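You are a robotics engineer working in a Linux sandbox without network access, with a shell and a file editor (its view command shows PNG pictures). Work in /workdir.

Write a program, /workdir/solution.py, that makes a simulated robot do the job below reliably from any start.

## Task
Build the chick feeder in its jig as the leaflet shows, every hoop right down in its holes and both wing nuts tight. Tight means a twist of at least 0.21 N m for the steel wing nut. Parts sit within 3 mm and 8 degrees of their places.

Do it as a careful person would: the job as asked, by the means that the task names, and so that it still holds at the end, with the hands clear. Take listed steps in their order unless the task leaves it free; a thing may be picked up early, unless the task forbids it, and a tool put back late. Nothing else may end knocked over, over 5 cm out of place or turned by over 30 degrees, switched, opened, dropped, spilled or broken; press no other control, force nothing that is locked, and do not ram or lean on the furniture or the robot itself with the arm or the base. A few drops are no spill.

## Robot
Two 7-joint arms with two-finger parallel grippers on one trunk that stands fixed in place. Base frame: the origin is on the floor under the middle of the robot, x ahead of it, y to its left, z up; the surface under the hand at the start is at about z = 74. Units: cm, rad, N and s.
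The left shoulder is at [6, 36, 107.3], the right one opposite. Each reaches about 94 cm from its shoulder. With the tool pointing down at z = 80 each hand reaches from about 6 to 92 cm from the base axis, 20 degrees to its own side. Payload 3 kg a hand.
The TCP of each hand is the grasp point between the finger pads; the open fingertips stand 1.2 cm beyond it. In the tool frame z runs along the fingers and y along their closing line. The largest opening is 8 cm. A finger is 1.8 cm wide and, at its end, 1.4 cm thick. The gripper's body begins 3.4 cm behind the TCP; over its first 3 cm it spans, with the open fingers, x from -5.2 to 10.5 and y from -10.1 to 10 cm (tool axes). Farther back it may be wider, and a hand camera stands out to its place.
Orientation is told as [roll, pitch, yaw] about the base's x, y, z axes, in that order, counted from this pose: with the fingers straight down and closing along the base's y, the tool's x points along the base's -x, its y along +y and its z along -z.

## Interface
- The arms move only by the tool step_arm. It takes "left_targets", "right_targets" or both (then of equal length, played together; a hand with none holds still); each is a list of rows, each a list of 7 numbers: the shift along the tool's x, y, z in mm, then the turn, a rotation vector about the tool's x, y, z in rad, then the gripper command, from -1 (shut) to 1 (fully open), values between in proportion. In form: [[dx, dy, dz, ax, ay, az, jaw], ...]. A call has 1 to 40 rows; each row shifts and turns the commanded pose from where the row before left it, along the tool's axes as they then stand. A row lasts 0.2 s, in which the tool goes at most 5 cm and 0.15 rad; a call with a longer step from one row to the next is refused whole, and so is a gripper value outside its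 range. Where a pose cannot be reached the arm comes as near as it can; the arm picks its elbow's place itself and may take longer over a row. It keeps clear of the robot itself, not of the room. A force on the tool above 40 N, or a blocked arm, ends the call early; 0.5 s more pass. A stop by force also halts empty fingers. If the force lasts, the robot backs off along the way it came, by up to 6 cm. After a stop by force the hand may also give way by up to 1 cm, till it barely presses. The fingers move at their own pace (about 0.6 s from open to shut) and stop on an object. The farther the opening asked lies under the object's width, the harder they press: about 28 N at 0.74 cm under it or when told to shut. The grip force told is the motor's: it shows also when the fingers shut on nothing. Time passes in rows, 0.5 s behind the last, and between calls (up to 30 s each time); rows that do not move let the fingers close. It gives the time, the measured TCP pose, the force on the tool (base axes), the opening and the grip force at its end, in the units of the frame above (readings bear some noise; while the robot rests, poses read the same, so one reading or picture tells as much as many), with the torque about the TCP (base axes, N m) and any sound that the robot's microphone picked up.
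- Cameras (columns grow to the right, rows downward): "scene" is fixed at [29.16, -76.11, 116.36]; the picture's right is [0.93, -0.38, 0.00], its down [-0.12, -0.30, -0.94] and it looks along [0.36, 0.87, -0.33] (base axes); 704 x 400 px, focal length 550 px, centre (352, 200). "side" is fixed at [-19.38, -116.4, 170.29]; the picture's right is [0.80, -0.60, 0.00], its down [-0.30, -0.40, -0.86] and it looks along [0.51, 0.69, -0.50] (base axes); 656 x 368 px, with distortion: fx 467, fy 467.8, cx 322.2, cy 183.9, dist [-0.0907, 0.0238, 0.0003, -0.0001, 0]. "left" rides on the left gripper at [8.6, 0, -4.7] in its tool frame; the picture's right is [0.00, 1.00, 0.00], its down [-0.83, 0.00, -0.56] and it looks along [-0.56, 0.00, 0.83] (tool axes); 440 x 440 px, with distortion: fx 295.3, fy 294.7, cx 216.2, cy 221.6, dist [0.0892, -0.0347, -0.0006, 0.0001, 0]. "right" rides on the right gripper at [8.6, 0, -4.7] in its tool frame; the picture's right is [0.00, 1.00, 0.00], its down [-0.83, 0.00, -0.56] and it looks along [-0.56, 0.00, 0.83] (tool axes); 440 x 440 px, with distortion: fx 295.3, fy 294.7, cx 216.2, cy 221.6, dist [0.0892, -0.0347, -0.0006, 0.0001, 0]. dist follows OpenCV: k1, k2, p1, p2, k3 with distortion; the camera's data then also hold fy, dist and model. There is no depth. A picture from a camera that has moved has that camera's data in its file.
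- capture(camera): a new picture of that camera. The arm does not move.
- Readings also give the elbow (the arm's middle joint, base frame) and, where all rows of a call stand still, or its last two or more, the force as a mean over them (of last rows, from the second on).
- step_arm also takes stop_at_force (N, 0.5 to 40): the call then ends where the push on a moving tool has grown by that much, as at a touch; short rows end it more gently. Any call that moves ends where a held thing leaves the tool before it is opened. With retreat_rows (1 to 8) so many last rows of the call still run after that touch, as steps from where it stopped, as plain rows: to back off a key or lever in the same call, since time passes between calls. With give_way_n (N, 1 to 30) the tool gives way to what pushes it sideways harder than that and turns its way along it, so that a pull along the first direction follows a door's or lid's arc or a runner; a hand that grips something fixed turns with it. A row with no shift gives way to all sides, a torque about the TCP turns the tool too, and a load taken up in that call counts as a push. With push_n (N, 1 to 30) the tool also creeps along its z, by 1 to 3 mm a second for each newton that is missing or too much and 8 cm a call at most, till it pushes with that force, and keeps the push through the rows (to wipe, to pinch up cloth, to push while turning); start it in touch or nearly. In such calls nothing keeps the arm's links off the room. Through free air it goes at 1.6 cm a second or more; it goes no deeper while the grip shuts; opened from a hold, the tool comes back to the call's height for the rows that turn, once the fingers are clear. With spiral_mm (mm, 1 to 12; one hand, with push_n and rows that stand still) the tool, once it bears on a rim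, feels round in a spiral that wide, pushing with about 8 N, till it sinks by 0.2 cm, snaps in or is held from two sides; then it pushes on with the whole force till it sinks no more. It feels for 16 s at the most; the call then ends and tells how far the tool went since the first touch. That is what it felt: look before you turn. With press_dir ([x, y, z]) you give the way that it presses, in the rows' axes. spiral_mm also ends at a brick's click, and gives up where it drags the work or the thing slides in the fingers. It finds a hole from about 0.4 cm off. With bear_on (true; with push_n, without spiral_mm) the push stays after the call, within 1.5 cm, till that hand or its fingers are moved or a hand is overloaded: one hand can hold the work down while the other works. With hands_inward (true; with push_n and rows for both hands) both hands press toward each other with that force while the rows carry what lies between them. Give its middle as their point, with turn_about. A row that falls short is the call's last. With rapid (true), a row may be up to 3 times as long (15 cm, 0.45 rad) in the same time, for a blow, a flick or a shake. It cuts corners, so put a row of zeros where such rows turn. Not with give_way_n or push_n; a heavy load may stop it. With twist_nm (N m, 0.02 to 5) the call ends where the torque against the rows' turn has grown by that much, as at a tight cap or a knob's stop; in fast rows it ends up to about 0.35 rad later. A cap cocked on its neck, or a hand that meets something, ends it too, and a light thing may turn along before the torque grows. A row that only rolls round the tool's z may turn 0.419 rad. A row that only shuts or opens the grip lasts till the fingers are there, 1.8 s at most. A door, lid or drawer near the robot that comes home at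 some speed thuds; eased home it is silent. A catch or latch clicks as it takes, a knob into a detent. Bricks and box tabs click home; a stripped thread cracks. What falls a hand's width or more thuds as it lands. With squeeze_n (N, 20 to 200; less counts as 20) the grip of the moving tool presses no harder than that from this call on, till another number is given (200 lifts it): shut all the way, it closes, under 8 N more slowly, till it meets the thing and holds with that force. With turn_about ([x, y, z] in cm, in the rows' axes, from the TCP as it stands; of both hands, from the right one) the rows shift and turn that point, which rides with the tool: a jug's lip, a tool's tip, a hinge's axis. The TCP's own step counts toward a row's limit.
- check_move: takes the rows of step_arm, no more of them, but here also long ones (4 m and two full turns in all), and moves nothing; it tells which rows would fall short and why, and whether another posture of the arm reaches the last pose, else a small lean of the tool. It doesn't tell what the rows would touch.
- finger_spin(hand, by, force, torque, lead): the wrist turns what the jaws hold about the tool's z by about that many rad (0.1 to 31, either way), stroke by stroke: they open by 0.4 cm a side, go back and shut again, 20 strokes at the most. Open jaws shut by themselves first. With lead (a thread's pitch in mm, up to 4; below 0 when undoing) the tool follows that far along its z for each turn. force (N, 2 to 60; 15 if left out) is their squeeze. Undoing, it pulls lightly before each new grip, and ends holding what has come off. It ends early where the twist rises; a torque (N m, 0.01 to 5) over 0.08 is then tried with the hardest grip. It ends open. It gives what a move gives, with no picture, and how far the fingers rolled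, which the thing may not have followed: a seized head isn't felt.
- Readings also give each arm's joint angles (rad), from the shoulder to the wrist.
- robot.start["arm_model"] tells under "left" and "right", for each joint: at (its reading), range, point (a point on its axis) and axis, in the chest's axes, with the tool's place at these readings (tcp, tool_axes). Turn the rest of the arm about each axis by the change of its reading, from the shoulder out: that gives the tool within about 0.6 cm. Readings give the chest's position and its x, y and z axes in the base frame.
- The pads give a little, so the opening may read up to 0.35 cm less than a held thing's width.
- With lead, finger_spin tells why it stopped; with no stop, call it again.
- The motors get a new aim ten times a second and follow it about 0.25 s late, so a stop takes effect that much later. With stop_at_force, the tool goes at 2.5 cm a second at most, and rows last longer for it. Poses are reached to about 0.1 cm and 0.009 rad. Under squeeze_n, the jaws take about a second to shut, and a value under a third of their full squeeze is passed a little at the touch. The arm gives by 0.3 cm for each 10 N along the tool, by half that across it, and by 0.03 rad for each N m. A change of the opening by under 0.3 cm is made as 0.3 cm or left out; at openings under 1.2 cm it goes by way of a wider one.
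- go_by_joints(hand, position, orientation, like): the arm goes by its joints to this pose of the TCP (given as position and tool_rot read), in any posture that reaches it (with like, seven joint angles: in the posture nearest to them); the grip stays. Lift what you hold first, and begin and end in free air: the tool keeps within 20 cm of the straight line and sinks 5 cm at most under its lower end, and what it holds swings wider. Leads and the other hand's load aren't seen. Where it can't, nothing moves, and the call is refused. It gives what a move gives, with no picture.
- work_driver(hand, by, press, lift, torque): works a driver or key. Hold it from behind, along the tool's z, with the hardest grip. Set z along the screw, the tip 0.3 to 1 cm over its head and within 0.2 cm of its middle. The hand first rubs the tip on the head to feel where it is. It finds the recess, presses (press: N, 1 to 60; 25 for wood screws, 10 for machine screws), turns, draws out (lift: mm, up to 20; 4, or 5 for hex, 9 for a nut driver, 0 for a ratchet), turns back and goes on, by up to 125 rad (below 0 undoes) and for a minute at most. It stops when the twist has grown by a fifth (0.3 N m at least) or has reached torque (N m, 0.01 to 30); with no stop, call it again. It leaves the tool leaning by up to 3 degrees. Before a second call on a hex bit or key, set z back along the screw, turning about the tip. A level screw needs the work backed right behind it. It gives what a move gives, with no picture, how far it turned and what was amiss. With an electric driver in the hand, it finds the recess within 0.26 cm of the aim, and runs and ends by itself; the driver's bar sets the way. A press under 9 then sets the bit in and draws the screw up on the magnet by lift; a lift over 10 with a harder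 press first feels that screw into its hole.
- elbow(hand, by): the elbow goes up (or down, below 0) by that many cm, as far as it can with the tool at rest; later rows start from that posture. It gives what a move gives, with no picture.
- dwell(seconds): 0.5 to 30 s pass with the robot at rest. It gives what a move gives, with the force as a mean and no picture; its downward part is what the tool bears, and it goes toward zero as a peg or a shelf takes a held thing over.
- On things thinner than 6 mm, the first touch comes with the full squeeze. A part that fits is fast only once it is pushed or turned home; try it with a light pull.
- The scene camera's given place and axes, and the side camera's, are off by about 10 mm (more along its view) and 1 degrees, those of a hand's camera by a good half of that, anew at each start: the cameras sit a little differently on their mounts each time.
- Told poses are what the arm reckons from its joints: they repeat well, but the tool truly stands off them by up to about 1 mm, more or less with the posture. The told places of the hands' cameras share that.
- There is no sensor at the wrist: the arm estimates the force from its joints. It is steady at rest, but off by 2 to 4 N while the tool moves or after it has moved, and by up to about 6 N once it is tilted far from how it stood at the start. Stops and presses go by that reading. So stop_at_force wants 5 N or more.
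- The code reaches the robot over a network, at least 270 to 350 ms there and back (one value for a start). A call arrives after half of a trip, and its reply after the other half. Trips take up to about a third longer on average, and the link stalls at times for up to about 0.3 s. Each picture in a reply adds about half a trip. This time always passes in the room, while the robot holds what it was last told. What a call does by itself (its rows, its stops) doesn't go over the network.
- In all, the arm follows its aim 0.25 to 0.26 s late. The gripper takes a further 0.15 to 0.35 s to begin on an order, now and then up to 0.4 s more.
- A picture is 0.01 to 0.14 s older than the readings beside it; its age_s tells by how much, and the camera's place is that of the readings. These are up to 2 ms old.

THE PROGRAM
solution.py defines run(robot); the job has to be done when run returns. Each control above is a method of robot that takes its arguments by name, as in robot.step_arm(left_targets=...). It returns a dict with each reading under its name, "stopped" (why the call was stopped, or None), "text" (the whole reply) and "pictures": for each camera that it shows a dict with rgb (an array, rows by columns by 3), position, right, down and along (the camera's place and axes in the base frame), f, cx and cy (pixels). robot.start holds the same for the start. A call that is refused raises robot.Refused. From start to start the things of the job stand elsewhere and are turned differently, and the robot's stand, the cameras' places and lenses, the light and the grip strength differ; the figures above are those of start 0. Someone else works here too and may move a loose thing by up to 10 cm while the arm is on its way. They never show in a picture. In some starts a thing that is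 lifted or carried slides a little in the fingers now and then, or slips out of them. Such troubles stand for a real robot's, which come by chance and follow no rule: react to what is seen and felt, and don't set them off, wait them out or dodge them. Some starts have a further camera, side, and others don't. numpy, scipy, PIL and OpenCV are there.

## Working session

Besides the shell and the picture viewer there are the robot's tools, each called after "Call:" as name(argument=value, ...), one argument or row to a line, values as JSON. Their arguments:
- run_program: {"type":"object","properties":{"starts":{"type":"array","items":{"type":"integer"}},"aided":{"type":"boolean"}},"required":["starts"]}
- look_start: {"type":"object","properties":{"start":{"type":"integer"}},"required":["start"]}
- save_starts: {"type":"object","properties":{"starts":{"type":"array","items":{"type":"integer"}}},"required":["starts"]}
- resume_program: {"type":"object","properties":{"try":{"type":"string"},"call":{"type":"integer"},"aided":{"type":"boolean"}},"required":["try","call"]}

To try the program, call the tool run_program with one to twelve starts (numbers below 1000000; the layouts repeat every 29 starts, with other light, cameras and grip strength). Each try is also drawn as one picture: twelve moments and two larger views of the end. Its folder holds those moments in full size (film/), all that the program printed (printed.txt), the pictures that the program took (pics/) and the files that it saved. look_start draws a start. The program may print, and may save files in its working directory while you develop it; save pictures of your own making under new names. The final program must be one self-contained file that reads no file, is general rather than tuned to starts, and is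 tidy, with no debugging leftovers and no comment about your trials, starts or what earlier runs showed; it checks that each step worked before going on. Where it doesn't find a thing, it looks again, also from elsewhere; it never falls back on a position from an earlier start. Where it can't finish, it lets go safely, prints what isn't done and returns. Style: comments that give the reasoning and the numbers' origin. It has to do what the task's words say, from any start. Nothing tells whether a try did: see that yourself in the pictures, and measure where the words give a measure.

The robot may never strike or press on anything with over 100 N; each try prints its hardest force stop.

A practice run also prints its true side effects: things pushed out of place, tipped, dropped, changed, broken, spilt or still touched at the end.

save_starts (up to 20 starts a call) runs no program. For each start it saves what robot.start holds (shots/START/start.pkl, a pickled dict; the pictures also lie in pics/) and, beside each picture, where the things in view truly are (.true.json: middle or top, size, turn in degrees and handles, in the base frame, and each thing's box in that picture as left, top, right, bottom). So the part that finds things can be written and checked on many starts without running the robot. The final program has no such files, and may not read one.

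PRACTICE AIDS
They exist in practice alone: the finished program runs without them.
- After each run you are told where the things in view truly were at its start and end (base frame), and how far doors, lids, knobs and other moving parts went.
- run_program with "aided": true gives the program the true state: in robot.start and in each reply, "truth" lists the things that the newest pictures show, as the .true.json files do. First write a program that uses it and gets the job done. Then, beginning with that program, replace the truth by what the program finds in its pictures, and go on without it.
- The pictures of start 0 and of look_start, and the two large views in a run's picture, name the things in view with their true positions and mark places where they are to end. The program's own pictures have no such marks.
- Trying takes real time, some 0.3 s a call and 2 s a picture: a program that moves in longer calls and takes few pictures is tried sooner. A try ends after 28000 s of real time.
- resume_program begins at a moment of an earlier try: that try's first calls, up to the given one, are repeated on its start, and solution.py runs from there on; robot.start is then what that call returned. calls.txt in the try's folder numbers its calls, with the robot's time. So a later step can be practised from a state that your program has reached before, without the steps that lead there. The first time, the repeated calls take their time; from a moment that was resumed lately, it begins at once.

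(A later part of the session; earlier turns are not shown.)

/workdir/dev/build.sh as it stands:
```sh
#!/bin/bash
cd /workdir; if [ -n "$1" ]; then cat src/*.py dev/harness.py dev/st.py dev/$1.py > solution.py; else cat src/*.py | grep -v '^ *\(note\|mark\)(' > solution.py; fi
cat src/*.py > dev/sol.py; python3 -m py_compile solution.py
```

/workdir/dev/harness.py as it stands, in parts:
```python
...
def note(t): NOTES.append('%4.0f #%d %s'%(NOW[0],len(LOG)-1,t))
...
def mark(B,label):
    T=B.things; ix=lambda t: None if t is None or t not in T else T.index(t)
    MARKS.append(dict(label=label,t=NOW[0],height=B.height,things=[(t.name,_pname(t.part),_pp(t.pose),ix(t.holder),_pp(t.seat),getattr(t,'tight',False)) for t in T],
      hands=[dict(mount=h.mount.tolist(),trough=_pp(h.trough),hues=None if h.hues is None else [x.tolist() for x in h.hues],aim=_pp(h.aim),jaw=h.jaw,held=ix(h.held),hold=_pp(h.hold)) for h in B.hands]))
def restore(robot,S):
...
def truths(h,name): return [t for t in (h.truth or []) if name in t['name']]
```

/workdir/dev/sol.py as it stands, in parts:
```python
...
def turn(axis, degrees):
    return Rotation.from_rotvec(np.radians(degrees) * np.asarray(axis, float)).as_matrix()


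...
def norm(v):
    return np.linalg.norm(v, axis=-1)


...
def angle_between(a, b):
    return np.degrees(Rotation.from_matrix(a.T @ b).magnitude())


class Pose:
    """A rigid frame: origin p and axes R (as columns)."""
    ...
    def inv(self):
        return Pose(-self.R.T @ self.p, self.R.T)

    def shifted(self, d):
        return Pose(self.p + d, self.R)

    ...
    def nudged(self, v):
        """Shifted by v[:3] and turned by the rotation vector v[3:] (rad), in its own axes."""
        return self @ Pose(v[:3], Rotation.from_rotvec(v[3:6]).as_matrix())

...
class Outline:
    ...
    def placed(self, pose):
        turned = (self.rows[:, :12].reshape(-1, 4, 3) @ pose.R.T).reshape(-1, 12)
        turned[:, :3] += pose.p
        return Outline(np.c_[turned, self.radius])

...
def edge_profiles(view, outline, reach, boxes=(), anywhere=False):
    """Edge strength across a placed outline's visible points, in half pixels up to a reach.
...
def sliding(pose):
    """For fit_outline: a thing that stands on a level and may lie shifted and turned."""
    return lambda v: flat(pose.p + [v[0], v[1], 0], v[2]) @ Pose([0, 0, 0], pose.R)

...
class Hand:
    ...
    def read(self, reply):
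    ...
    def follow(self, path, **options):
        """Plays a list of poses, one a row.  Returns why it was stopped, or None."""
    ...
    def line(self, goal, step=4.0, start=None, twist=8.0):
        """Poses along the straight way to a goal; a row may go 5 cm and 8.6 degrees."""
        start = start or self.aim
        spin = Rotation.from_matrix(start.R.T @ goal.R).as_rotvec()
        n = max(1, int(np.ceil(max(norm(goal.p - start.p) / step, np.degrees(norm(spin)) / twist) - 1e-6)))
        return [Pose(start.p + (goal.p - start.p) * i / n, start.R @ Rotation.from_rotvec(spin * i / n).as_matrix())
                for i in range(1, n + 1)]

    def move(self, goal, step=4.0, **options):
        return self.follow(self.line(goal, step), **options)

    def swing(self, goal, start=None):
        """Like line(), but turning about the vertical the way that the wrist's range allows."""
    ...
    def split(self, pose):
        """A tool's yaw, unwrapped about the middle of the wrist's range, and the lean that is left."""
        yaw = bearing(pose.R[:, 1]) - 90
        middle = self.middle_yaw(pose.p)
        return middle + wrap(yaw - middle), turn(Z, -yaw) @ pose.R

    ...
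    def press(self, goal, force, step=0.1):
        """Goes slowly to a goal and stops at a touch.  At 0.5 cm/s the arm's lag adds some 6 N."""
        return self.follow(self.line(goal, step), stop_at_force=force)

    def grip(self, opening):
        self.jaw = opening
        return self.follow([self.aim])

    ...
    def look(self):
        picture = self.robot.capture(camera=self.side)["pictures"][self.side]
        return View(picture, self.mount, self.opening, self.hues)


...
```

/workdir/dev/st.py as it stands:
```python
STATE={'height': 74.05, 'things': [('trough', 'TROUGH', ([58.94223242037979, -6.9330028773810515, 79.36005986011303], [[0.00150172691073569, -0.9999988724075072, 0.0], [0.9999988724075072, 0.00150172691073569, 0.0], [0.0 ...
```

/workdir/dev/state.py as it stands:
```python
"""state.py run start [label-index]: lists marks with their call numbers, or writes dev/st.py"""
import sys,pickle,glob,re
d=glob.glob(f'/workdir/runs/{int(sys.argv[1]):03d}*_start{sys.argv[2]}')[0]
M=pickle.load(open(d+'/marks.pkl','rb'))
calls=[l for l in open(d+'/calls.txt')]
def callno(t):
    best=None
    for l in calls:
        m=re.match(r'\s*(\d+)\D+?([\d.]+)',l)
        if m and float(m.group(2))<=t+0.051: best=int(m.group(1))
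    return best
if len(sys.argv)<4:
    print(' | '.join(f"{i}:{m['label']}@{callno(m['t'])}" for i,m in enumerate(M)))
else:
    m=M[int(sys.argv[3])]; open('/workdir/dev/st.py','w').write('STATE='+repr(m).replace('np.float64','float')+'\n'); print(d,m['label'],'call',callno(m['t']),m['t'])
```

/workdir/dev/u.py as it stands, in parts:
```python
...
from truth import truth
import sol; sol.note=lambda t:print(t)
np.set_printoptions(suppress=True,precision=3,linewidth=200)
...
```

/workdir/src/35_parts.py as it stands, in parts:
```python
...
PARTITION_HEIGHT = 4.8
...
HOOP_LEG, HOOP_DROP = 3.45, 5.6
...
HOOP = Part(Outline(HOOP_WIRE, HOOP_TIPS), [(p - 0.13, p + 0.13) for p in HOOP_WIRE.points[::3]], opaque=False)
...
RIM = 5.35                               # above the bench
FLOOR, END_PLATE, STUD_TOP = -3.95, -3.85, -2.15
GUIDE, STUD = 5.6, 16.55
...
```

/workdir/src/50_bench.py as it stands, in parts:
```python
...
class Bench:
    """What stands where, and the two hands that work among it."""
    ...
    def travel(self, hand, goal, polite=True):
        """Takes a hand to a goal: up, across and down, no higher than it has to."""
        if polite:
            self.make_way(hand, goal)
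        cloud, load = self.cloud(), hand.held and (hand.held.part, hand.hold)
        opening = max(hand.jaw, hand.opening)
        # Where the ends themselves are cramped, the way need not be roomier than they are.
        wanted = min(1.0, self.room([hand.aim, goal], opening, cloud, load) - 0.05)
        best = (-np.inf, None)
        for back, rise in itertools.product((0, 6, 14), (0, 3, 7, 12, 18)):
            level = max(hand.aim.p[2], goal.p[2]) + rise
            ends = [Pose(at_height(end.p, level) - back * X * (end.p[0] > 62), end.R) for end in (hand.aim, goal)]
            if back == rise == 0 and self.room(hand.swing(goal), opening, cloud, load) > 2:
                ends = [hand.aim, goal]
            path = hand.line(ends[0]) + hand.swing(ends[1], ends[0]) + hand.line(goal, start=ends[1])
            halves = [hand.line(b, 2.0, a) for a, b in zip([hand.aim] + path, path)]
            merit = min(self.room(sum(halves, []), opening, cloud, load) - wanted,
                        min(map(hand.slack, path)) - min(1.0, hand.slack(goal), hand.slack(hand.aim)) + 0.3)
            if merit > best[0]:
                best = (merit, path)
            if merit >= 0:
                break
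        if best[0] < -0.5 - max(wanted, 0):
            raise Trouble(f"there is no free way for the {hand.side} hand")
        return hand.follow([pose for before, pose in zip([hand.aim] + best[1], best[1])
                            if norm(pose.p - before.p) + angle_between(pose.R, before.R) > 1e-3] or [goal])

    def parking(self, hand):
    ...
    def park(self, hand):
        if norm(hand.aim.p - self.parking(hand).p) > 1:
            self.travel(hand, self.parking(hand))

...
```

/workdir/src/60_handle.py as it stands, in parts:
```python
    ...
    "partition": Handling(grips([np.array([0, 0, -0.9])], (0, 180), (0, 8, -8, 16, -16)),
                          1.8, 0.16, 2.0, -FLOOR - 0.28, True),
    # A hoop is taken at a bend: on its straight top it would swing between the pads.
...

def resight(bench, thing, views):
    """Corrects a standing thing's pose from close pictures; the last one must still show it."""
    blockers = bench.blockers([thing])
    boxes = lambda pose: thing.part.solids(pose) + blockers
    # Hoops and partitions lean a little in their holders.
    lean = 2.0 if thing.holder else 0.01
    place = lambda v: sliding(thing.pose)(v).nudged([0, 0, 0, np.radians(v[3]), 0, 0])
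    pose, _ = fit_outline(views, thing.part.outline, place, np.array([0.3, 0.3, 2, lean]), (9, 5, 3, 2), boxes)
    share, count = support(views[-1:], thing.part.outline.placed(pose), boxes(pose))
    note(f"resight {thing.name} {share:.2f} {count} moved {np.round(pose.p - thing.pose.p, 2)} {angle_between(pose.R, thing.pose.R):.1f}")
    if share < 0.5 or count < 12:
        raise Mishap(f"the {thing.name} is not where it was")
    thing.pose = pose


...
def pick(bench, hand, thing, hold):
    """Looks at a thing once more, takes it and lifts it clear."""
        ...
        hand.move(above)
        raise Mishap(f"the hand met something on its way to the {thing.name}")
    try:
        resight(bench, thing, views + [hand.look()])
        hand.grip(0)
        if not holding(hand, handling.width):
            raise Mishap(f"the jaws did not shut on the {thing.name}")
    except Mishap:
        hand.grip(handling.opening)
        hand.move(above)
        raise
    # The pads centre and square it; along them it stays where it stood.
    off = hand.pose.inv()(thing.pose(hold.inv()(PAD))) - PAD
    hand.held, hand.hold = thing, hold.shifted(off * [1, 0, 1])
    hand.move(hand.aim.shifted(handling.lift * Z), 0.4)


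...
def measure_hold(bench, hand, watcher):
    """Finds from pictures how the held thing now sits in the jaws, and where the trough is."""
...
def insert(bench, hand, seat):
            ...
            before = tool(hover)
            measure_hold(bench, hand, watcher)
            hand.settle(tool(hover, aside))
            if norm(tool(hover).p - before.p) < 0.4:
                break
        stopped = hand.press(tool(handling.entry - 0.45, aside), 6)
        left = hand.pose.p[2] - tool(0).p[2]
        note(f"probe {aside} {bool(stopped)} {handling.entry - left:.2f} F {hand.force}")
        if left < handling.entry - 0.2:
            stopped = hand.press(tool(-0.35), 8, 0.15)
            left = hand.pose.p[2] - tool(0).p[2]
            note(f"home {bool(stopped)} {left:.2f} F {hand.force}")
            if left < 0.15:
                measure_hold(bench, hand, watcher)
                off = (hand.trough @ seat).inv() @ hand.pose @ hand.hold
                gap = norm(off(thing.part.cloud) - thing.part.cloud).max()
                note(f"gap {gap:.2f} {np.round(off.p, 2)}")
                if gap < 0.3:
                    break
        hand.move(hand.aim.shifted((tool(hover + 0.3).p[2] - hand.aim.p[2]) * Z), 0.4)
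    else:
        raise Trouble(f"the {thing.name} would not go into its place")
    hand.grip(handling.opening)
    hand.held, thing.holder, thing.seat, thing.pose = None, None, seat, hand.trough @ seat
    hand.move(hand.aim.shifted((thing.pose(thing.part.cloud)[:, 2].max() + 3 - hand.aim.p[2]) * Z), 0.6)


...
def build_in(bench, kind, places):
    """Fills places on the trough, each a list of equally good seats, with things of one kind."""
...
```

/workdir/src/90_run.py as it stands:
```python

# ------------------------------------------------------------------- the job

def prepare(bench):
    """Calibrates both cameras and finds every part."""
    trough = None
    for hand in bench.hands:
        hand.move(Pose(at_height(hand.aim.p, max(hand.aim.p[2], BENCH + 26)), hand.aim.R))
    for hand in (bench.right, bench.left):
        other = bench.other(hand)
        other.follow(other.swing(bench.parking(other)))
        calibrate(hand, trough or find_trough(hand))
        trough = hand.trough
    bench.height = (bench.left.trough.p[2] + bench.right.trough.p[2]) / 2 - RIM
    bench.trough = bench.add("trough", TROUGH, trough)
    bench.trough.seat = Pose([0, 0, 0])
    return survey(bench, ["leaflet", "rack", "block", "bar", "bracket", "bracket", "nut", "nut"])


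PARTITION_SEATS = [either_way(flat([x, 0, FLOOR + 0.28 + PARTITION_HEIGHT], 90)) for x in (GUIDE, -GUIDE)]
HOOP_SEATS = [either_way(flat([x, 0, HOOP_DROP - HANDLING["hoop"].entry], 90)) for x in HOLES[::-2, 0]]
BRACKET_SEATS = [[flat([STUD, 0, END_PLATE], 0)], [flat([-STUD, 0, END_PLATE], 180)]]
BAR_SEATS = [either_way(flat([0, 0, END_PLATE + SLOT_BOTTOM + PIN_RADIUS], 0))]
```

```bash
cd /workdir
python3 - <<'E'
import re
def sub(f,a,b,c=1):
    s=open(f).read(); assert a in s,(f,a); open(f,'w').write(s.replace(a,b) if c==0 else s.replace(a,b,c))
sub('src/35_parts.py','FLOOR, END_PLATE, STUD_TOP = -3.95,','FLOOR, END_PLATE, STUD_TOP = -3.68,')
sub('src/90_run.py','FLOOR + 0.28 + PARTITION_HEIGHT','FLOOR + PARTITION_HEIGHT')
sub('src/60_handle.py','-FLOOR - 0.28, True)','-FLOOR, True)')
sub('src/50_bench.py','''            path = hand.line(ends[0]) + hand.swing(ends[1], ends[0]) + hand.line(goal, start=ends[1])
''','''            legs = hand.line(ends[0]), hand.swing(ends[1], ends[0]), hand.line(goal, start=ends[1])
            path = sum(legs, [])
''')
sub('src/50_bench.py','best = (merit, path)','best = (merit, legs)')
sub('src/50_bench.py','''        return hand.follow([pose for before, pose in zip([hand.aim] + best[1], best[1])
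                            if norm(pose.p - before.p) + angle_between(pose.R, before.R) > 1e-3] or [goal])
''','''        # The arm lags a quarter of a second: a row's rest at each corner keeps it from cutting across.
        path, start = [], hand.aim
        for leg in best[1]:
            if norm(leg[-1].p - start.p) + angle_between(leg[-1].R, start.R) > 1e-3:
                path += path[-1:] + leg
            start = leg[-1]
        return hand.follow(path or [goal])
''')
sub('src/60_handle.py','''    lean = 2.0 if thing.holder else 0.01
    place = lambda v: sliding(thing.pose)(v).nudged([0, 0, 0, np.radians(v[3]), 0, 0])
''','''    lean = 2.0 if thing.holder else 0.01
    guess = thing.pose
    if thing.name == "hoop":
        guess = max((leaning(guess, lean) for lean in np.arange(-14, 15, 2)), key=lambda pose: loose_support(views, HOOP.outline.placed(pose), blockers))
    place = lambda v: sliding(guess)(v).nudged([0, 0, 0, np.radians(v[3]), 0, 0])
''')
sub('src/60_handle.py','def resight(','''def leaning(hoop, degrees):
    """A hoop's pose with the same tips, leaning by some angle."""
    return Pose(hoop(-HOOP_DROP * Z), turn(Z, hoop.yaw) @ turn(X, degrees)) @ Pose(HOOP_DROP * Z)


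def loose_support(views, outline, boxes):
    return np.mean(np.concatenate([np.tanh(edge_profiles(view, outline, 3, boxes)[4].max(1) / 0.1) for view in views] + [[0] * 5]))


def resight(''')
sub('src/60_handle.py','''        if left < handling.entry - 0.2:
            stopped = hand.press(tool(-0.35), 8, 0.15)
            left = hand.pose.p[2] - tool(0).p[2]
            note(f"home {bool(stopped)} {left:.2f} F {hand.force}")
            if left < 0.15:
                measure_hold(bench, hand, watcher)
                off = (hand.trough @ seat).inv() @ hand.pose @ hand.hold
                gap = norm(off(thing.part.cloud) - thing.part.cloud).max()
                note(f"gap {gap:.2f} {np.round(off.p, 2)}")
                if gap < 0.3:
                    break
''','''        if left < handling.entry - 0.2:
            stopped = hand.press(tool(-0.25), 8, 0.15)
            left = hand.pose.p[2] - tool(0).p[2]
            note(f"home {bool(stopped)} {left:.2f} F {hand.force}")
            if left < 0.4:
                break
''')
sub('src/60_handle.py','''    hand.grip(handling.opening)
    hand.held, thing.holder''','''    if thing.name == "hoop":
        hand.move(hand.aim.shifted(0.4 * Z), 0.3)
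        hand.move(tool(0, 0.12 * X), 0.25)
        hand.grip(0.7)
        hand.grip(1.1)
    else:
        hand.grip(handling.opening)
    hand.held, thing.holder''')
sub('src/60_handle.py','''            try:
                pick(''','''            mark(bench, kind)
            try:
                pick(''')
sub('src/60_handle.py','''    if share < 0.5 or count < 12:''','''    if share < 0.5 or count < 8:''')
sub('dev/u.py',"sol.note=lambda t:print(t)","sol.note=lambda t:print(t); sol.mark=lambda *a:None")
E
cat > dev/e10.py <<'E'
def main(robot):
    B=Bench(robot); print('missing',prepare(B))
    for t in B.things: note(f'{t.name} {t.pose.p} {t.pose.yaw:.1f}')
    try:
        build_in(B,'partition',PARTITION_SEATS); build_in(B,'hoop',HOOP_SEATS); build_in(B,'bracket',BRACKET_SEATS); mark(B,'nuts'); build_in(B,'bar',BAR_SEATS)
    except Trouble as e: print('TROUBLE',e)
    for h in B.hands:
        h.look(); note(str([(t['name'][-5:],t['tilt']) for t in h.truth or []]))
    for h in B.hands: B.park(h)
    B.left.look(); print([t['tilt'] for t in truths(B.left,'hoop')])
E
dev/build.sh e10
```

```text
(no output)
```

Call:
run_program(
  starts=[1,4,6,7,10,11,13,15],
  aided=true,
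)

```text
start 1: the program ran to its end; ended at 614 s after 362 calls; force stops 0; side effects: none; picture: runs/017_start1/film.png
truly, at the start (base frame, cm): trough partition middle [51.3, 15.6, 77.2], turned -100.0 degrees; trough partition middle [50.6, 11.7, 77.2], turned -100.0 degrees; wire hoop middle [75.8, 7.0, 77.5], turned -89.0 degrees; wire hoop middle [75.8, 3.7, 77.5], turned -89.0 degrees; wire hoop middle [75.9, 0.5, 77.5], turned -89.0 degrees; wire hoop middle [76.0, -2.7, 77.5], turned -89.0 degrees; wire hoop middle [76.1, -5.9, 77.5], turned -89.0 degrees; wire hoop middle [76.2, -9.0, 77.5], turned -89.0 degrees; wire hoop middle [76.2, -12.3, 77.5], turned -89.0 degrees; wire hoop middle [76.3, -15.4, 77.5], turned -89.0 degrees; fork bracket middle [51.3, -38.7, 80.2], turned -86.0 degrees; fork bracket middle [62.4, -48.1, 80.2], turned -7.0 degrees; red spinner bar middle [84.1, -35.3, 74.8], turned 14.0 degrees; steel wing nut middle [67.3, -11.5, 74.7], turned 170.0 degrees; steel wing nut middle [71.4, -22.2, 74.7], turned 14.0 degrees; partition block middle [50.9, 13.7, 75.0], turned -100.0 degrees
truly, at the end (base frame, cm): trough partition middle [59.0, -6.4, 78.1], turned -90.0 degrees; trough partition middle [59.1, -17.5, 78.1], turned -90.0 degrees; wire hoop middle [59.0, -2.1, 80.9], turned -90.0 degrees; wire hoop middle [59.0, -4.9, 80.9], turned -90.0 degrees; wire hoop middle [59.1, -7.7, 80.9], turned -90.0 degrees; wire hoop middle [59.1, -10.5, 80.9], turned -90.0 degrees; wire hoop middle [59.0, -13.3, 80.9], turned -90.0 degrees; wire hoop middle [59.0, -16.1, 80.9], turned -91.0 degrees; wire hoop middle [59.0, -18.9, 80.9], turned -90.0 degrees; wire hoop middle [59.0, -21.7, 80.9], turned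 -90.0 degrees; fork bracket middle [59.0, -27.2, 81.7], turned -90.0 degrees; fork bracket middle [59.0, 3.4, 81.7], turned 90.0 degrees; red spinner bar middle [59.0, -11.8, 86.5], turned 90.0 degrees; steel wing nut middle [67.3, -11.5, 74.7], turned 170.0 degrees; steel wing nut middle [71.4, -22.2, 74.7], turned 14.0 degrees; partition block middle [51.0, 13.7, 75.0], turned -99.0 degrees
missing []
[1, 1, 1, 1, 1, 2, 2, 1]

start 4: the program ran to its end; ended at 640 s after 372 calls; force stops 0; side effects: none; picture: runs/017_start4/film.png
truly, at the start (base frame, cm): trough partition middle [47.6, 34.4, 77.2], turned -69.0 degrees; trough partition middle [49.0, 30.7, 77.2], turned -69.0 degrees; wire hoop middle [72.4, 32.6, 77.5], turned -93.0 degrees; wire hoop middle [72.3, 29.3, 77.5], turned -93.0 degrees; wire hoop middle [72.1, 26.1, 77.5], turned -93.0 degrees; wire hoop middle [71.9, 23.0, 77.5], turned -93.0 degrees; wire hoop middle [71.8, 19.8, 77.5], turned -93.0 degrees; wire hoop middle [71.6, 16.7, 77.5], turned -93.0 degrees; wire hoop middle [71.5, 13.4, 77.5], turned -93.0 degrees; wire hoop middle [71.3, 10.3, 77.5], turned -93.0 degrees; fork bracket middle [72.8, -12.4, 80.2], turned 64.0 degrees; fork bracket middle [50.5, -33.0, 80.2], turned 159.0 degrees; red spinner bar middle [78.6, -15.5, 74.8], turned -89.0 degrees; steel wing nut middle [71.0, 2.3, 74.7], turned 131.0 degrees; steel wing nut middle [70.5, -21.7, 74.7], turned 61.0 degrees; partition block middle [48.3, 32.6, 75.0], turned -69.0 degrees
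truly, at the end (base frame, cm): trough partition middle [59.1, 8.7, 78.1], turned -90.0 degrees; trough partition middle [59.1, -2.5, 78.1], turned -90.0 degrees; wire hoop middle [59.1, 13.0, 80.9], turned -90.0 degrees; wire hoop middle [59.1, 10.2, 80.9], turned -90.0 degrees; wire hoop middle [59.1, 7.4, 80.9], turned -90.0 degrees; wire hoop middle [59.1, 4.6, 80.9], turned -90.0 degrees; wire hoop middle [59.1, 1.8, 80.9], turned -90.0 degrees; wire hoop middle [59.0, -1.0, 80.9], turned -90.0 degrees; wire hoop middle [59.1, -3.8, 80.9], turned -90.0 degrees; wire hoop middle [59.1, -6.6, 80.9], turned -90.0 degrees; fork bracket middle [59.1, 18.4, 81.7], turned 90.0 degrees; fork bracket middle [59.0, -12.2, 81.7], turned -90.0 degrees; red spinner bar middle [59.1, 3.1, 86.5], turned -90.0 degrees; steel wing nut middle [71.0, 2.3, 74.7], turned 131.0 degrees; steel wing nut middle [70.5, -21.7, 74.7], turned 61.0 degrees; partition block middle [48.3, 32.5, 75.0], turned -69.0 degrees
missing []
[1, 1, 1, 0, 1, 0, 1, 1]

start 6: the program ran to its end; ended at 611 s after 350 calls; force stops 0; side effects: none; picture: runs/017_start6/film.png
truly, at the start (base frame, cm): trough partition middle [54.1, 24.3, 77.2], turned -82.0 degrees; trough partition middle [54.7, 20.4, 77.2], turned -82.0 degrees; wire hoop middle [70.7, 19.4, 77.5], turned -78.0 degrees; wire hoop middle [71.4, 16.1, 77.5], turned -78.0 degrees; wire hoop middle [72.0, 13.0, 77.5], turned -78.0 degrees; wire hoop middle [72.7, 9.9, 77.5], turned -78.0 degrees; wire hoop middle [73.3, 6.7, 77.5], turned -78.0 degrees; wire hoop middle [74.0, 3.7, 77.5], turned -78.0 degrees; wire hoop middle [74.6, 0.5, 77.5], turned -78.0 degrees; wire hoop middle [75.3, -2.6, 77.5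], turned -78.0 degrees; fork bracket middle [69.7, -38.3, 80.2], turned 76.0 degrees; fork bracket middle [50.1, -39.2, 80.2], turned 22.0 degrees; red spinner bar middle [79.9, -29.4, 74.8], turned -91.0 degrees; steel wing nut middle [69.7, -15.0, 75.0], turned -74.0 degrees; steel wing nut middle [72.7, -23.8, 74.7], turned -96.0 degrees; partition block middle [54.4, 22.3, 75.0], turned -82.0 degrees
truly, at the end (base frame, cm): trough partition middle [59.1, -6.4, 78.1], turned -90.0 degrees; trough partition middle [59.0, -17.6, 78.1], turned -90.0 degrees; wire hoop middle [59.0, -2.1, 80.9], turned -90.0 degrees; wire hoop middle [59.1, -4.9, 80.9], turned -90.0 degrees; wire hoop middle [59.0, -7.7, 80.9], turned -89.0 degrees; wire hoop middle [59.0, -10.5, 80.9], turned -90.0 degrees; wire hoop middle [59.0, -13.3, 80.9], turned -90.0 degrees; wire hoop middle [59.1, -16.1, 80.9], turned -90.0 degrees; wire hoop middle [59.1, -18.9, 80.9], turned -90.0 degrees; wire hoop middle [75.3, -2.5, 77.5], turned -78.0 degrees; fork bracket middle [69.7, -38.3, 80.2], turned 76.0 degrees; fork bracket middle [50.1, -39.2, 80.2], turned 22.0 degrees; red spinner bar middle [79.9, -29.4, 74.8], turned -91.0 degrees; steel wing nut middle [69.7, -15.0, 75.0], turned -74.0 degrees; steel wing nut middle [72.7, -23.8, 74.7], turned -96.0 degrees; partition block middle [54.4, 22.3, 75.0], turned -81.0 degrees
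missing []
trying again: the hand met something on its way to the hoop
trying again: the hand met something on its way to the hoop
trying again: the hand met something on its way to the hoop
trying again: the hand met something on its way to the hoop
trying again: the hand met something on its way to the hoop
trying again: the hand met something on its way to the hoop
TROUBLE a hoop could not be put in
[1, 1, 0, 1, 2, 0, 1, 1]

start 7: the program ran to its end; ended at 670 s after 392 calls; force stops 0; side effects: none; picture: runs/017_start7/film.png
truly, at the start (base frame, cm): trough partition middle [52.9, 21.9, 77.2], turned -91.0 degrees; trough partition middle [52.9, 17.9, 77.2], turned -91.0 degrees; wire hoop middle [72.3, 22.4, 77.5], turned -94.0 degrees; wire hoop middle [72.1, 19.1, 77.5], turned -94.0 degrees; wire hoop middle [71.8, 15.9, 77.5], turned -94.0 degrees; wire hoop middle [71.6, 12.7, 77.5], turned -94.0 degrees; wire hoop middle [71.4, 9.5, 77.5], turned -94.0 degrees; wire hoop middle [71.2, 6.4, 77.5], turned -94.0 degrees; wire hoop middle [70.9, 3.1, 77.5], turned -94.0 degrees; wire hoop middle [70.7, 0.0, 77.5], turned -94.0 degrees; fork bracket middle [58.1, -41.4, 80.2], turned -95.0 degrees; fork bracket middle [48.4, -24.9, 80.2], turned 162.0 degrees; red spinner bar middle [70.0, -33.2, 74.8], turned 0.0 degrees; steel wing nut middle [71.1, -11.9, 74.7], turned 103.0 degrees; steel wing nut middle [78.6, -9.0, 74.7], turned 148.0 degrees; partition block middle [52.9, 19.9, 75.0], turned -91.0 degrees
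truly, at the end (base frame, cm): trough partition middle [59.0, -1.4, 78.1], turned -90.0 degrees; trough partition middle [59.0, -12.6, 78.1], turned -90.0 degrees; wire hoop middle [59.0, 2.9, 80.9], turned -90.0 degrees; wire hoop middle [59.0, 0.2, 80.9], turned -90.0 degrees; wire hoop middle [59.0, -2.7, 80.9], turned -90.0 degrees; wire hoop middle [59.0, -5.5, 80.9], turned -90.0 degrees; wire hoop middle [59.0, -8.3, 80.9], turned -90.0 degrees; wire hoop middle [59.0, -11.0, 80.9], turned -90.0 degrees; wire hoop middle [59.0, -13.9, 80.9], turned -90.0 degrees; wire hoop middle [59.0, -16.9, 80.9], turned -91.0 degrees; fork bracket middle [59.0, -22.3, 81.7], turned -90.0 degrees; fork bracket middle [58.9, 8.4, 81.7], turned 90.0 degrees; red spinner bar middle [70.0, -33.2, 74.8], turned 0.0 degrees; steel wing nut middle [71.1, -11.9, 74.7], turned 103.0 degrees; steel wing nut middle [78.6, -9.0, 74.7], turned 148.0 degrees; partition block middle [52.9, 19.9, 75.0], turned -92.0 degrees
missing []
[1, 2, 1, 1, 1, 2, 1, 2]

start 10: the program ran to its end; ended at 621 s after 369 calls; force stops 0; side effects: none; picture: runs/017_start10/film.png
truly, at the start (base frame, cm): trough partition middle [61.5, 39.0, 77.2], turned -110.0 degrees; trough partition middle [60.1, 35.2, 77.2], turned -110.0 degrees; wire hoop middle [73.3, 24.4, 77.5], turned -84.0 degrees; wire hoop middle [73.6, 21.1, 77.5], turned -84.0 degrees; wire hoop middle [74.0, 18.0, 77.5], turned -84.0 degrees; wire hoop middle [74.3, 14.8, 77.5], turned -84.0 degrees; wire hoop middle [74.7, 11.6, 77.5], turned -84.0 degrees; wire hoop middle [75.0, 8.5, 77.5], turned -84.0 degrees; wire hoop middle [75.3, 5.2, 77.5], turned -84.0 degrees; wire hoop middle [75.7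, 2.2, 77.5], turned -84.0 degrees; fork bracket middle [61.7, -26.3, 80.2], turned 116.0 degrees; fork bracket middle [73.2, -21.8, 80.2], turned -22.0 degrees; red spinner bar middle [40.4, -7.3, 74.8], turned 88.0 degrees; steel wing nut middle [77.8, -5.5, 74.7], turned 26.0 degrees; steel wing nut middle [75.8, -13.7, 74.7], turned -70.0 degrees; partition block middle [60.8, 37.1, 75.0], turned -110.0 degrees
truly, at the end (base frame, cm): trough partition middle [59.2, -2.5, 78.1], turned -90.0 degrees; trough partition middle [59.2, 8.7, 78.1], turned -90.0 degrees; wire hoop middle [59.1, 13.0, 80.9], turned -90.0 degrees; wire hoop middle [59.1, 10.2, 80.9], turned -90.0 degrees; wire hoop middle [59.1, 7.4, 80.9], turned -90.0 degrees; wire hoop middle [59.1, 4.6, 80.9], turned -90.0 degrees; wire hoop middle [59.1, 1.8, 80.9], turned -90.0 degrees; wire hoop middle [59.1, -1.0, 80.9], turned -90.0 degrees; wire hoop middle [59.1, -3.8, 80.9], turned -90.0 degrees; wire hoop middle [59.1, -6.6, 80.9], turned -90.0 degrees; fork bracket middle [59.1, 18.5, 81.7], turned 90.0 degrees; fork bracket middle [59.1, -12.2, 81.7], turned -89.0 degrees; red spinner bar middle [59.0, 3.1, 86.5], turned 90.0 degrees; steel wing nut middle [77.8, -5.5, 74.7], turned 26.0 degrees; steel wing nut middle [75.8, -13.7, 74.7], turned -70.0 degrees; partition block middle [60.9, 37.2, 75.0], turned -111.0 degrees
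missing []
[1, 1, 1, 1, 1, 1, 1, 1]

start 11: the program ran to its end; ended at 633 s after 374 calls; force stops 0; side effects: none; picture: runs/017_start11/film.png
truly, at the start (base frame, cm): trough partition middle [54.2, 24.6, 77.2], turned -93.0 degrees; trough partition middle [53.9, 20.6, 77.2], turned -93.0 degrees; wire hoop middle [72.7, 15.3, 77.5], turned -83.0 degrees; wire hoop middle [73.1, 12.1, 77.5], turned -83.0 degrees; wire hoop middle [73.5, 8.9, 77.5], turned -83.0 degrees; wire hoop middle [73.9, 5.7, 77.5], turned -83.0 degrees; wire hoop middle [74.2, 2.5, 77.5], turned -83.0 degrees; wire hoop middle [74.6, -0.5, 77.5], turned -83.0 degrees; wire hoop middle [75.0, -3.8, 77.5], turned -83.0 degrees; wire hoop middle [75.4, -6.9, 77.5], turned -83.0 degrees; fork bracket middle [63.2, -38.9, 80.2], turned -80.0 degrees; fork bracket middle [51.4, -45.1, 80.2], turned -151.0 degrees; red spinner bar middle [79.4, -30.7, 74.8], turned -85.0 degrees; steel wing nut middle [72.1, -14.5, 74.7], turned 77.0 degrees; steel wing nut middle [71.0, -36.5, 74.7], turned 93.0 degrees; partition block middle [54.0, 22.6, 75.0], turned -93.0 degrees
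truly, at the end (base frame, cm): trough partition middle [59.1, -6.3, 78.1], turned -90.0 degrees; trough partition middle [59.1, -17.5, 78.1], turned -90.0 degrees; wire hoop middle [59.1, -2.0, 80.9], turned -90.0 degrees; wire hoop middle [59.1, -4.8, 80.9], turned -90.0 degrees; wire hoop middle [59.1, -7.6, 80.9], turned -90.0 degrees; wire hoop middle [59.1, -10.4, 80.9], turned -90.0 degrees; wire hoop middle [59.1, -13.2, 80.9], turned -90.0 degrees; wire hoop middle [59.0, -16.0, 80.9], turned -90.0 degrees; wire hoop middle [59.1, -18.8, 80.9], turned -91.0 degrees; wire hoop middle [59.0, -21.7, 80.9], turned -91.0 degrees; fork bracket middle [59.0, -27.2, 81.7], turned -90.0 degrees; fork bracket middle [59.1, 3.4, 81.7], turned 90.0 degrees; red spinner bar middle [59.1, -12.0, 86.5], turned -90.0 degrees; steel wing nut middle [72.1, -14.5, 74.7], turned 77.0 degrees; steel wing nut middle [71.0, -36.5, 74.7], turned 93.0 degrees; partition block middle [54.0, 22.6, 75.0], turned -93.0 degrees
missing []
[2, 1, 1, 1, 1, 1, 1, 1]

start 13: the program ran to its end; ended at 630 s after 365 calls; force stops 0; side effects: none; picture: runs/017_start13/film.png
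truly, at the start (base frame, cm): trough partition middle [48.2, 19.5, 77.2], turned -111.0 degrees; trough partition middle [46.8, 15.8, 77.2], turned -111.0 degrees; wire hoop middle [77.1, 28.4, 77.5], turned -93.0 degrees; wire hoop middle [76.9, 25.1, 77.5], turned -93.0 degrees; wire hoop middle [76.8, 21.9, 77.5], turned -93.0 degrees; wire hoop middle [76.6, 18.7, 77.5], turned -93.0 degrees; wire hoop middle [76.5, 15.5, 77.5], turned -93.0 degrees; wire hoop middle [76.3, 12.4, 77.5], turned -93.0 degrees; wire hoop middle [76.2, 9.1, 77.5], turned -93.0 degrees; wire hoop middle [76.0, 6.0, 77.5], turned -93.0 degrees; fork bracket middle [69.3, -19.7, 80.2], turned 42.0 degrees; fork bracket middle [46.5, -19.9, 80.2], turned 66.0 degrees; red spinner bar middle [77.2, -21.1, 74.8], turned -91.0 degrees; steel wing nut middle [69.8, -11.5, 74.7], turned -112.0 degrees; steel wing nut middle [61.8, -25.8, 74.7], turned 178.0 degrees; feeder trough middle [59.0, -2.0, 77.3], turned -90.0 degrees
truly, at the end (base frame, cm): trough partition middle [59.0, 3.5, 78.1], turned -90.0 degrees; trough partition middle [59.1, -7.7, 78.1], turned -90.0 degrees; wire hoop middle [59.0, 7.5, 80.9], turned -90.0 degrees; wire hoop middle [59.1, 4.7, 80.9], turned -90.0 degrees; wire hoop middle [59.1, 2.3, 80.9], turned -90.0 degrees; wire hoop middle [59.1, -0.5, 80.9], turned -90.0 degrees; wire hoop middle [59.0, -3.3, 80.9], turned -90.0 degrees; wire hoop middle [59.1, -6.1, 80.9], turned -90.0 degrees; wire hoop middle [59.1, -8.9, 80.9], turned -90.0 degrees; wire hoop middle [59.0, -11.7, 80.9], turned -90.0 degrees; fork bracket middle [58.9, -17.3, 81.7], turned -90.0 degrees; fork bracket middle [59.0, 13.3, 81.7], turned 90.0 degrees; red spinner bar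 middle [59.0, -2.0, 86.5], turned -90.0 degrees; steel wing nut middle [69.8, -11.5, 74.7], turned -112.0 degrees; steel wing nut middle [61.8, -25.8, 74.7], turned 178.0 degrees; partition block middle [47.5, 17.6, 75.0], turned -111.0 degrees
missing []
trying again: the bar is not where it was
[8, 8, 0, 0, 0, 0, 2, 0]

start 15: the program ran to its end; ended at 652 s after 367 calls; force stops 0; side effects: none; picture: runs/017_start15/film.png
truly, at the start (base frame, cm): trough partition middle [48.5, 25.4, 77.2], turned -91.0 degrees; trough partition middle [48.5, 21.4, 77.2], turned -91.0 degrees; wire hoop middle [77.3, 32.9, 77.5], turned -102.0 degrees; wire hoop middle [76.6, 29.6, 77.5], turned -102.0 degrees; wire hoop middle [75.9, 26.5, 77.5], turned -102.0 degrees; wire hoop middle [75.3, 23.4, 77.5], turned -102.0 degrees; wire hoop middle [74.6, 20.2, 77.5], turned -102.0 degrees; wire hoop middle [74.0, 17.2, 77.5], turned -102.0 degrees; wire hoop middle [73.3, 14.0, 77.5], turned -102.0 degrees; wire hoop middle [72.6, 10.9, 77.5], turned -102.0 degrees; fork bracket middle [46.0, -32.8, 80.2], turned -93.0 degrees; fork bracket middle [57.8, -29.6, 80.2], turned -163.0 degrees; red spinner bar middle [79.1, -10.2, 74.8], turned -97.0 degrees; steel wing nut middle [69.0, 2.9, 74.7], turned -76.0 degrees; steel wing nut middle [70.4, -12.6, 74.7], turned 11.0 degrees; partition block middle [48.5, 23.4, 75.0], turned -91.0 degrees
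truly, at the end (base frame, cm): trough partition middle [59.1, 8.6, 78.1], turned -90.0 degrees; trough partition middle [59.1, -2.6, 78.1], turned -90.0 degrees; wire hoop middle [59.1, 13.0, 80.9], turned -90.0 degrees; wire hoop middle [59.1, 10.2, 80.9], turned -90.0 degrees; wire hoop middle [59.1, 7.3, 80.9], turned -90.0 degrees; wire hoop middle [59.1, 4.6, 80.9], turned -90.0 degrees; wire hoop middle [59.1, 1.7, 80.9], turned -90.0 degrees; wire hoop middle [59.1, -1.1, 80.9], turned -90.0 degrees; wire hoop middle [59.1, -3.9, 80.9], turned -90.0 degrees; wire hoop middle [59.1, -6.7, 80.9], turned -90.0 degrees; fork bracket middle [59.0, -12.5, 81.7], turned -90.0 degrees; fork bracket middle [59.0, 18.4, 81.7], turned 89.0 degrees; red spinner bar middle [59.0, 3.0, 86.5], turned -90.0 degrees; steel wing nut middle [69.0, 2.9, 74.7], turned -76.0 degrees; steel wing nut middle [70.4, -12.6, 74.7], turned 11.0 degrees; partition block middle [48.5, 23.4, 75.0], turned -92.0 degrees
missing []
[2, 3, 2, 2, 1, 2, 2, 2]
```

```bash
cd /workdir; for s in 1 4 6 7 10 11 13 15; do echo "== $s: probes $(grep -c probe runs/017_start$s/notes.txt)"; grep "STOP" runs/017_start$s/notes.txt | cut -c1-200 | head -8; python3 - <<E
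import re,numpy as np
for l in open('runs/017_start$s/notes.txt'):
    m=re.search(r'hold (\w+) ([\d.]+) \[(.*?)\] \[(.*?)\]',l)
    if m:
        p=np.array(m[3].split(),float); r=np.array(m[4].split(),float)
        if np.abs(p).max()>.25 or np.abs(r).max()>4 or float(m[2])<.55: print(l.strip())
E
done; echo; tail -22 runs/017_start7/notes.txt | cut -c1-160; grep -n -A6 "plan hoop" runs/017_start6/notes.txt | tail -14
```

```text
== 1: probes 14
== 4: probes 16
== 6: probes 10
== 7: probes 16
 643 #90 STOP stopped in row 4 (right hand): the held thing left the tool; the commanded pose is now the measured one
549 #78 hold bracket 0.56 [-0.   -0.94 -0.84] [-3.5  0.  -0.1]
554 #79 hold bracket 0.61 [-0.05  0.8   0.08] [3.5 0.2 0.1]
561 #80 hold bracket 0.96 [-0.07  0.45  0.18] [ 1.2  0.4 -0.1]
567 #81 hold bracket 0.95 [-0.14  0.2   0.33] [1.2 0.7 0.1]
575 #82 hold bracket 0.92 [ 0.26 -0.31 -0.57] [-1.9 -1.4 -0.2]
646 #91 hold bar 0.62 [-0.06 -0.    0.44] [-0.  -0.4 -0.1]
650 #92 hold bar 0.67 [-0.04 -0.    0.37] [ 0.   0.8 -0.1]
652 #93 hold bar 0.65 [-0.03  0.   -0.26] [0.1 1.2 0.1]
== 10: probes 16
605 #92 hold bar 0.95 [ 0.07  0.01 -0.27] [-0.2  0.2 -0.3]
== 11: probes 15
== 13: probes 13
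610 #90 hold bar 0.92 [ 0.02 -0.01 -0.34] [0.1 0.4 0.2]
== 15: probes 14
635 #88 hold bar 0.97 [ 0.17 -0.01  0.3 ] [ 0.1 -2.5 -0.2]

 587 #83 home False -0.09 F [-0.3 -1.5  5.5]
 591 #83 plan bracket right [ 58.2 -42.7  74.3] pitch 0 yaw -5
 597 #85 resight bracket 0.94 234 moved [-0.12  0.05  0.  ] 0.5
 606 #86 resight bracket 0.91 234 moved [-0.01 -0.01  0.  ] 0.1
 614 #87 trough right [-0.02 -0.    0.03] 0.27
 614 #87 hold bracket 0.90 [-0.02 -0.07 -0.02] [-0.2  0.1 -0.1]
 618 #87 probe [0. 0. 0.] False 0.39 F [0.3 0.2 0.7]
 621 #87 home False -0.12 F [-0.6  0.8  2.1]
 625 #87 plan bar right [ 70.2 -33.2  75.1] pitch 0 yaw -0
 630 #89 resight bar 0.99 172 moved [-0.21 -0.03  0.  ] 0.0
 637 #90 resight bar 0.96 96 moved [ 0.01 -0.    0.  ] 0.0
 643 #90 STOP stopped in row 4 (right hand): the held thing left the tool; the commanded pose is now the measured one
 646 #91 trough right [ 0.06 -0.09 -0.01] 0.09
 646 #91 hold bar 0.62 [-0.06 -0.    0.44] [-0.  -0.4 -0.1]
 650 #92 trough right [-0.    0.02 -0.02] -0.01
 650 #92 hold bar 0.67 [-0.04 -0.    0.37] [ 0.   0.8 -0.1]
 652 #93 trough right [ 0.    0.01 -0.01] 0.02
 652 #93 hold bar 0.65 [-0.03  0.   -0.26] [0.1 1.2 0.1]
 658 #93 probe [0. 0. 0.] False 0.37 F [-0.9 -0.5  0.9]
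 661 #93 home False -0.18 F [-2.1  0.1  1.1]
 665 #94 [('ition', 0), ('ition', 0), (' hoop', 1), (' hoop', 2), (' hoop', 1), (' hoop', 1), (' hoop', 1), (' hoop', 2), (' hoop', 1), (' hoop', 2), ('acket', 
 665 #95 [('ition', 0), ('ition', 0), (' hoop', 1), (' hoop', 2), (' hoop', 1), (' hoop', 1), (' hoop', 1), (' hoop', 2), (' hoop', 1), (' hoop', 2), ('acket', 
96: 473 #71 plan hoop right [75.1 -2.5 80.2] pitch 0 yaw 12
97- 482 #73 resight hoop 0.93 39 moved [ 0.25  0.02 -0.  ] 1.1
98: 494 #75 plan hoop right [75.1 -2.4 80.2] pitch 0 yaw 12
99- 504 #77 resight hoop 0.93 39 moved [ 0.25 -0.07 -0.  ] 0.8
100: 516 #79 plan hoop right [75.1 -2.4 80.2] pitch 0 yaw 12
101- 525 #81 resight hoop 0.94 38 moved [ 0.25 -0.03 -0.  ] 1.0
102: 538 #83 plan hoop right [75.1 -2.4 80.2] pitch 0 yaw 12
103- 548 #85 resight hoop 0.93 38 moved [ 0.23 -0.05 -0.  ] 1.1
104: 561 #87 plan hoop right [75.1 -2.5 80.2] pitch 0 yaw 12
105- 571 #89 resight hoop 0.93 37 moved [ 0.22 -0.03 -0.  ] 1.1
106: 584 #91 plan hoop right [75.1 -2.4 80.2] pitch 0 yaw 12
107- 594 #93 resight hoop 0.94 37 moved [ 0.24 -0.05 -0.  ] 0.9
108- 606 #96 [('ition', 0), ('ition', 0), (' hoop', 1), (' hoop', 1), (' hoop', 0), (' hoop', 1), (' hoop', 2), (' hoop', 0), (' hoop', 1), (' hoop', 1), ('acket', 0), ('acket', 0), ('r bar', 0), ('g nut', 0), ('g nut', 90), ('block', 0)]
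109- 606 #97 [('ition', 0), ('ition', 0), (' hoop', 1), (' hoop', 1), (' hoop', 0), (' hoop', 1), (' hoop', 2), (' hoop', 0), (' hoop', 1), (' hoop', 1), ('acket', 0), ('acket', 0), ('r bar', 0), ('g nut', 0), ('g nut', 90), ('block', 0)]
```

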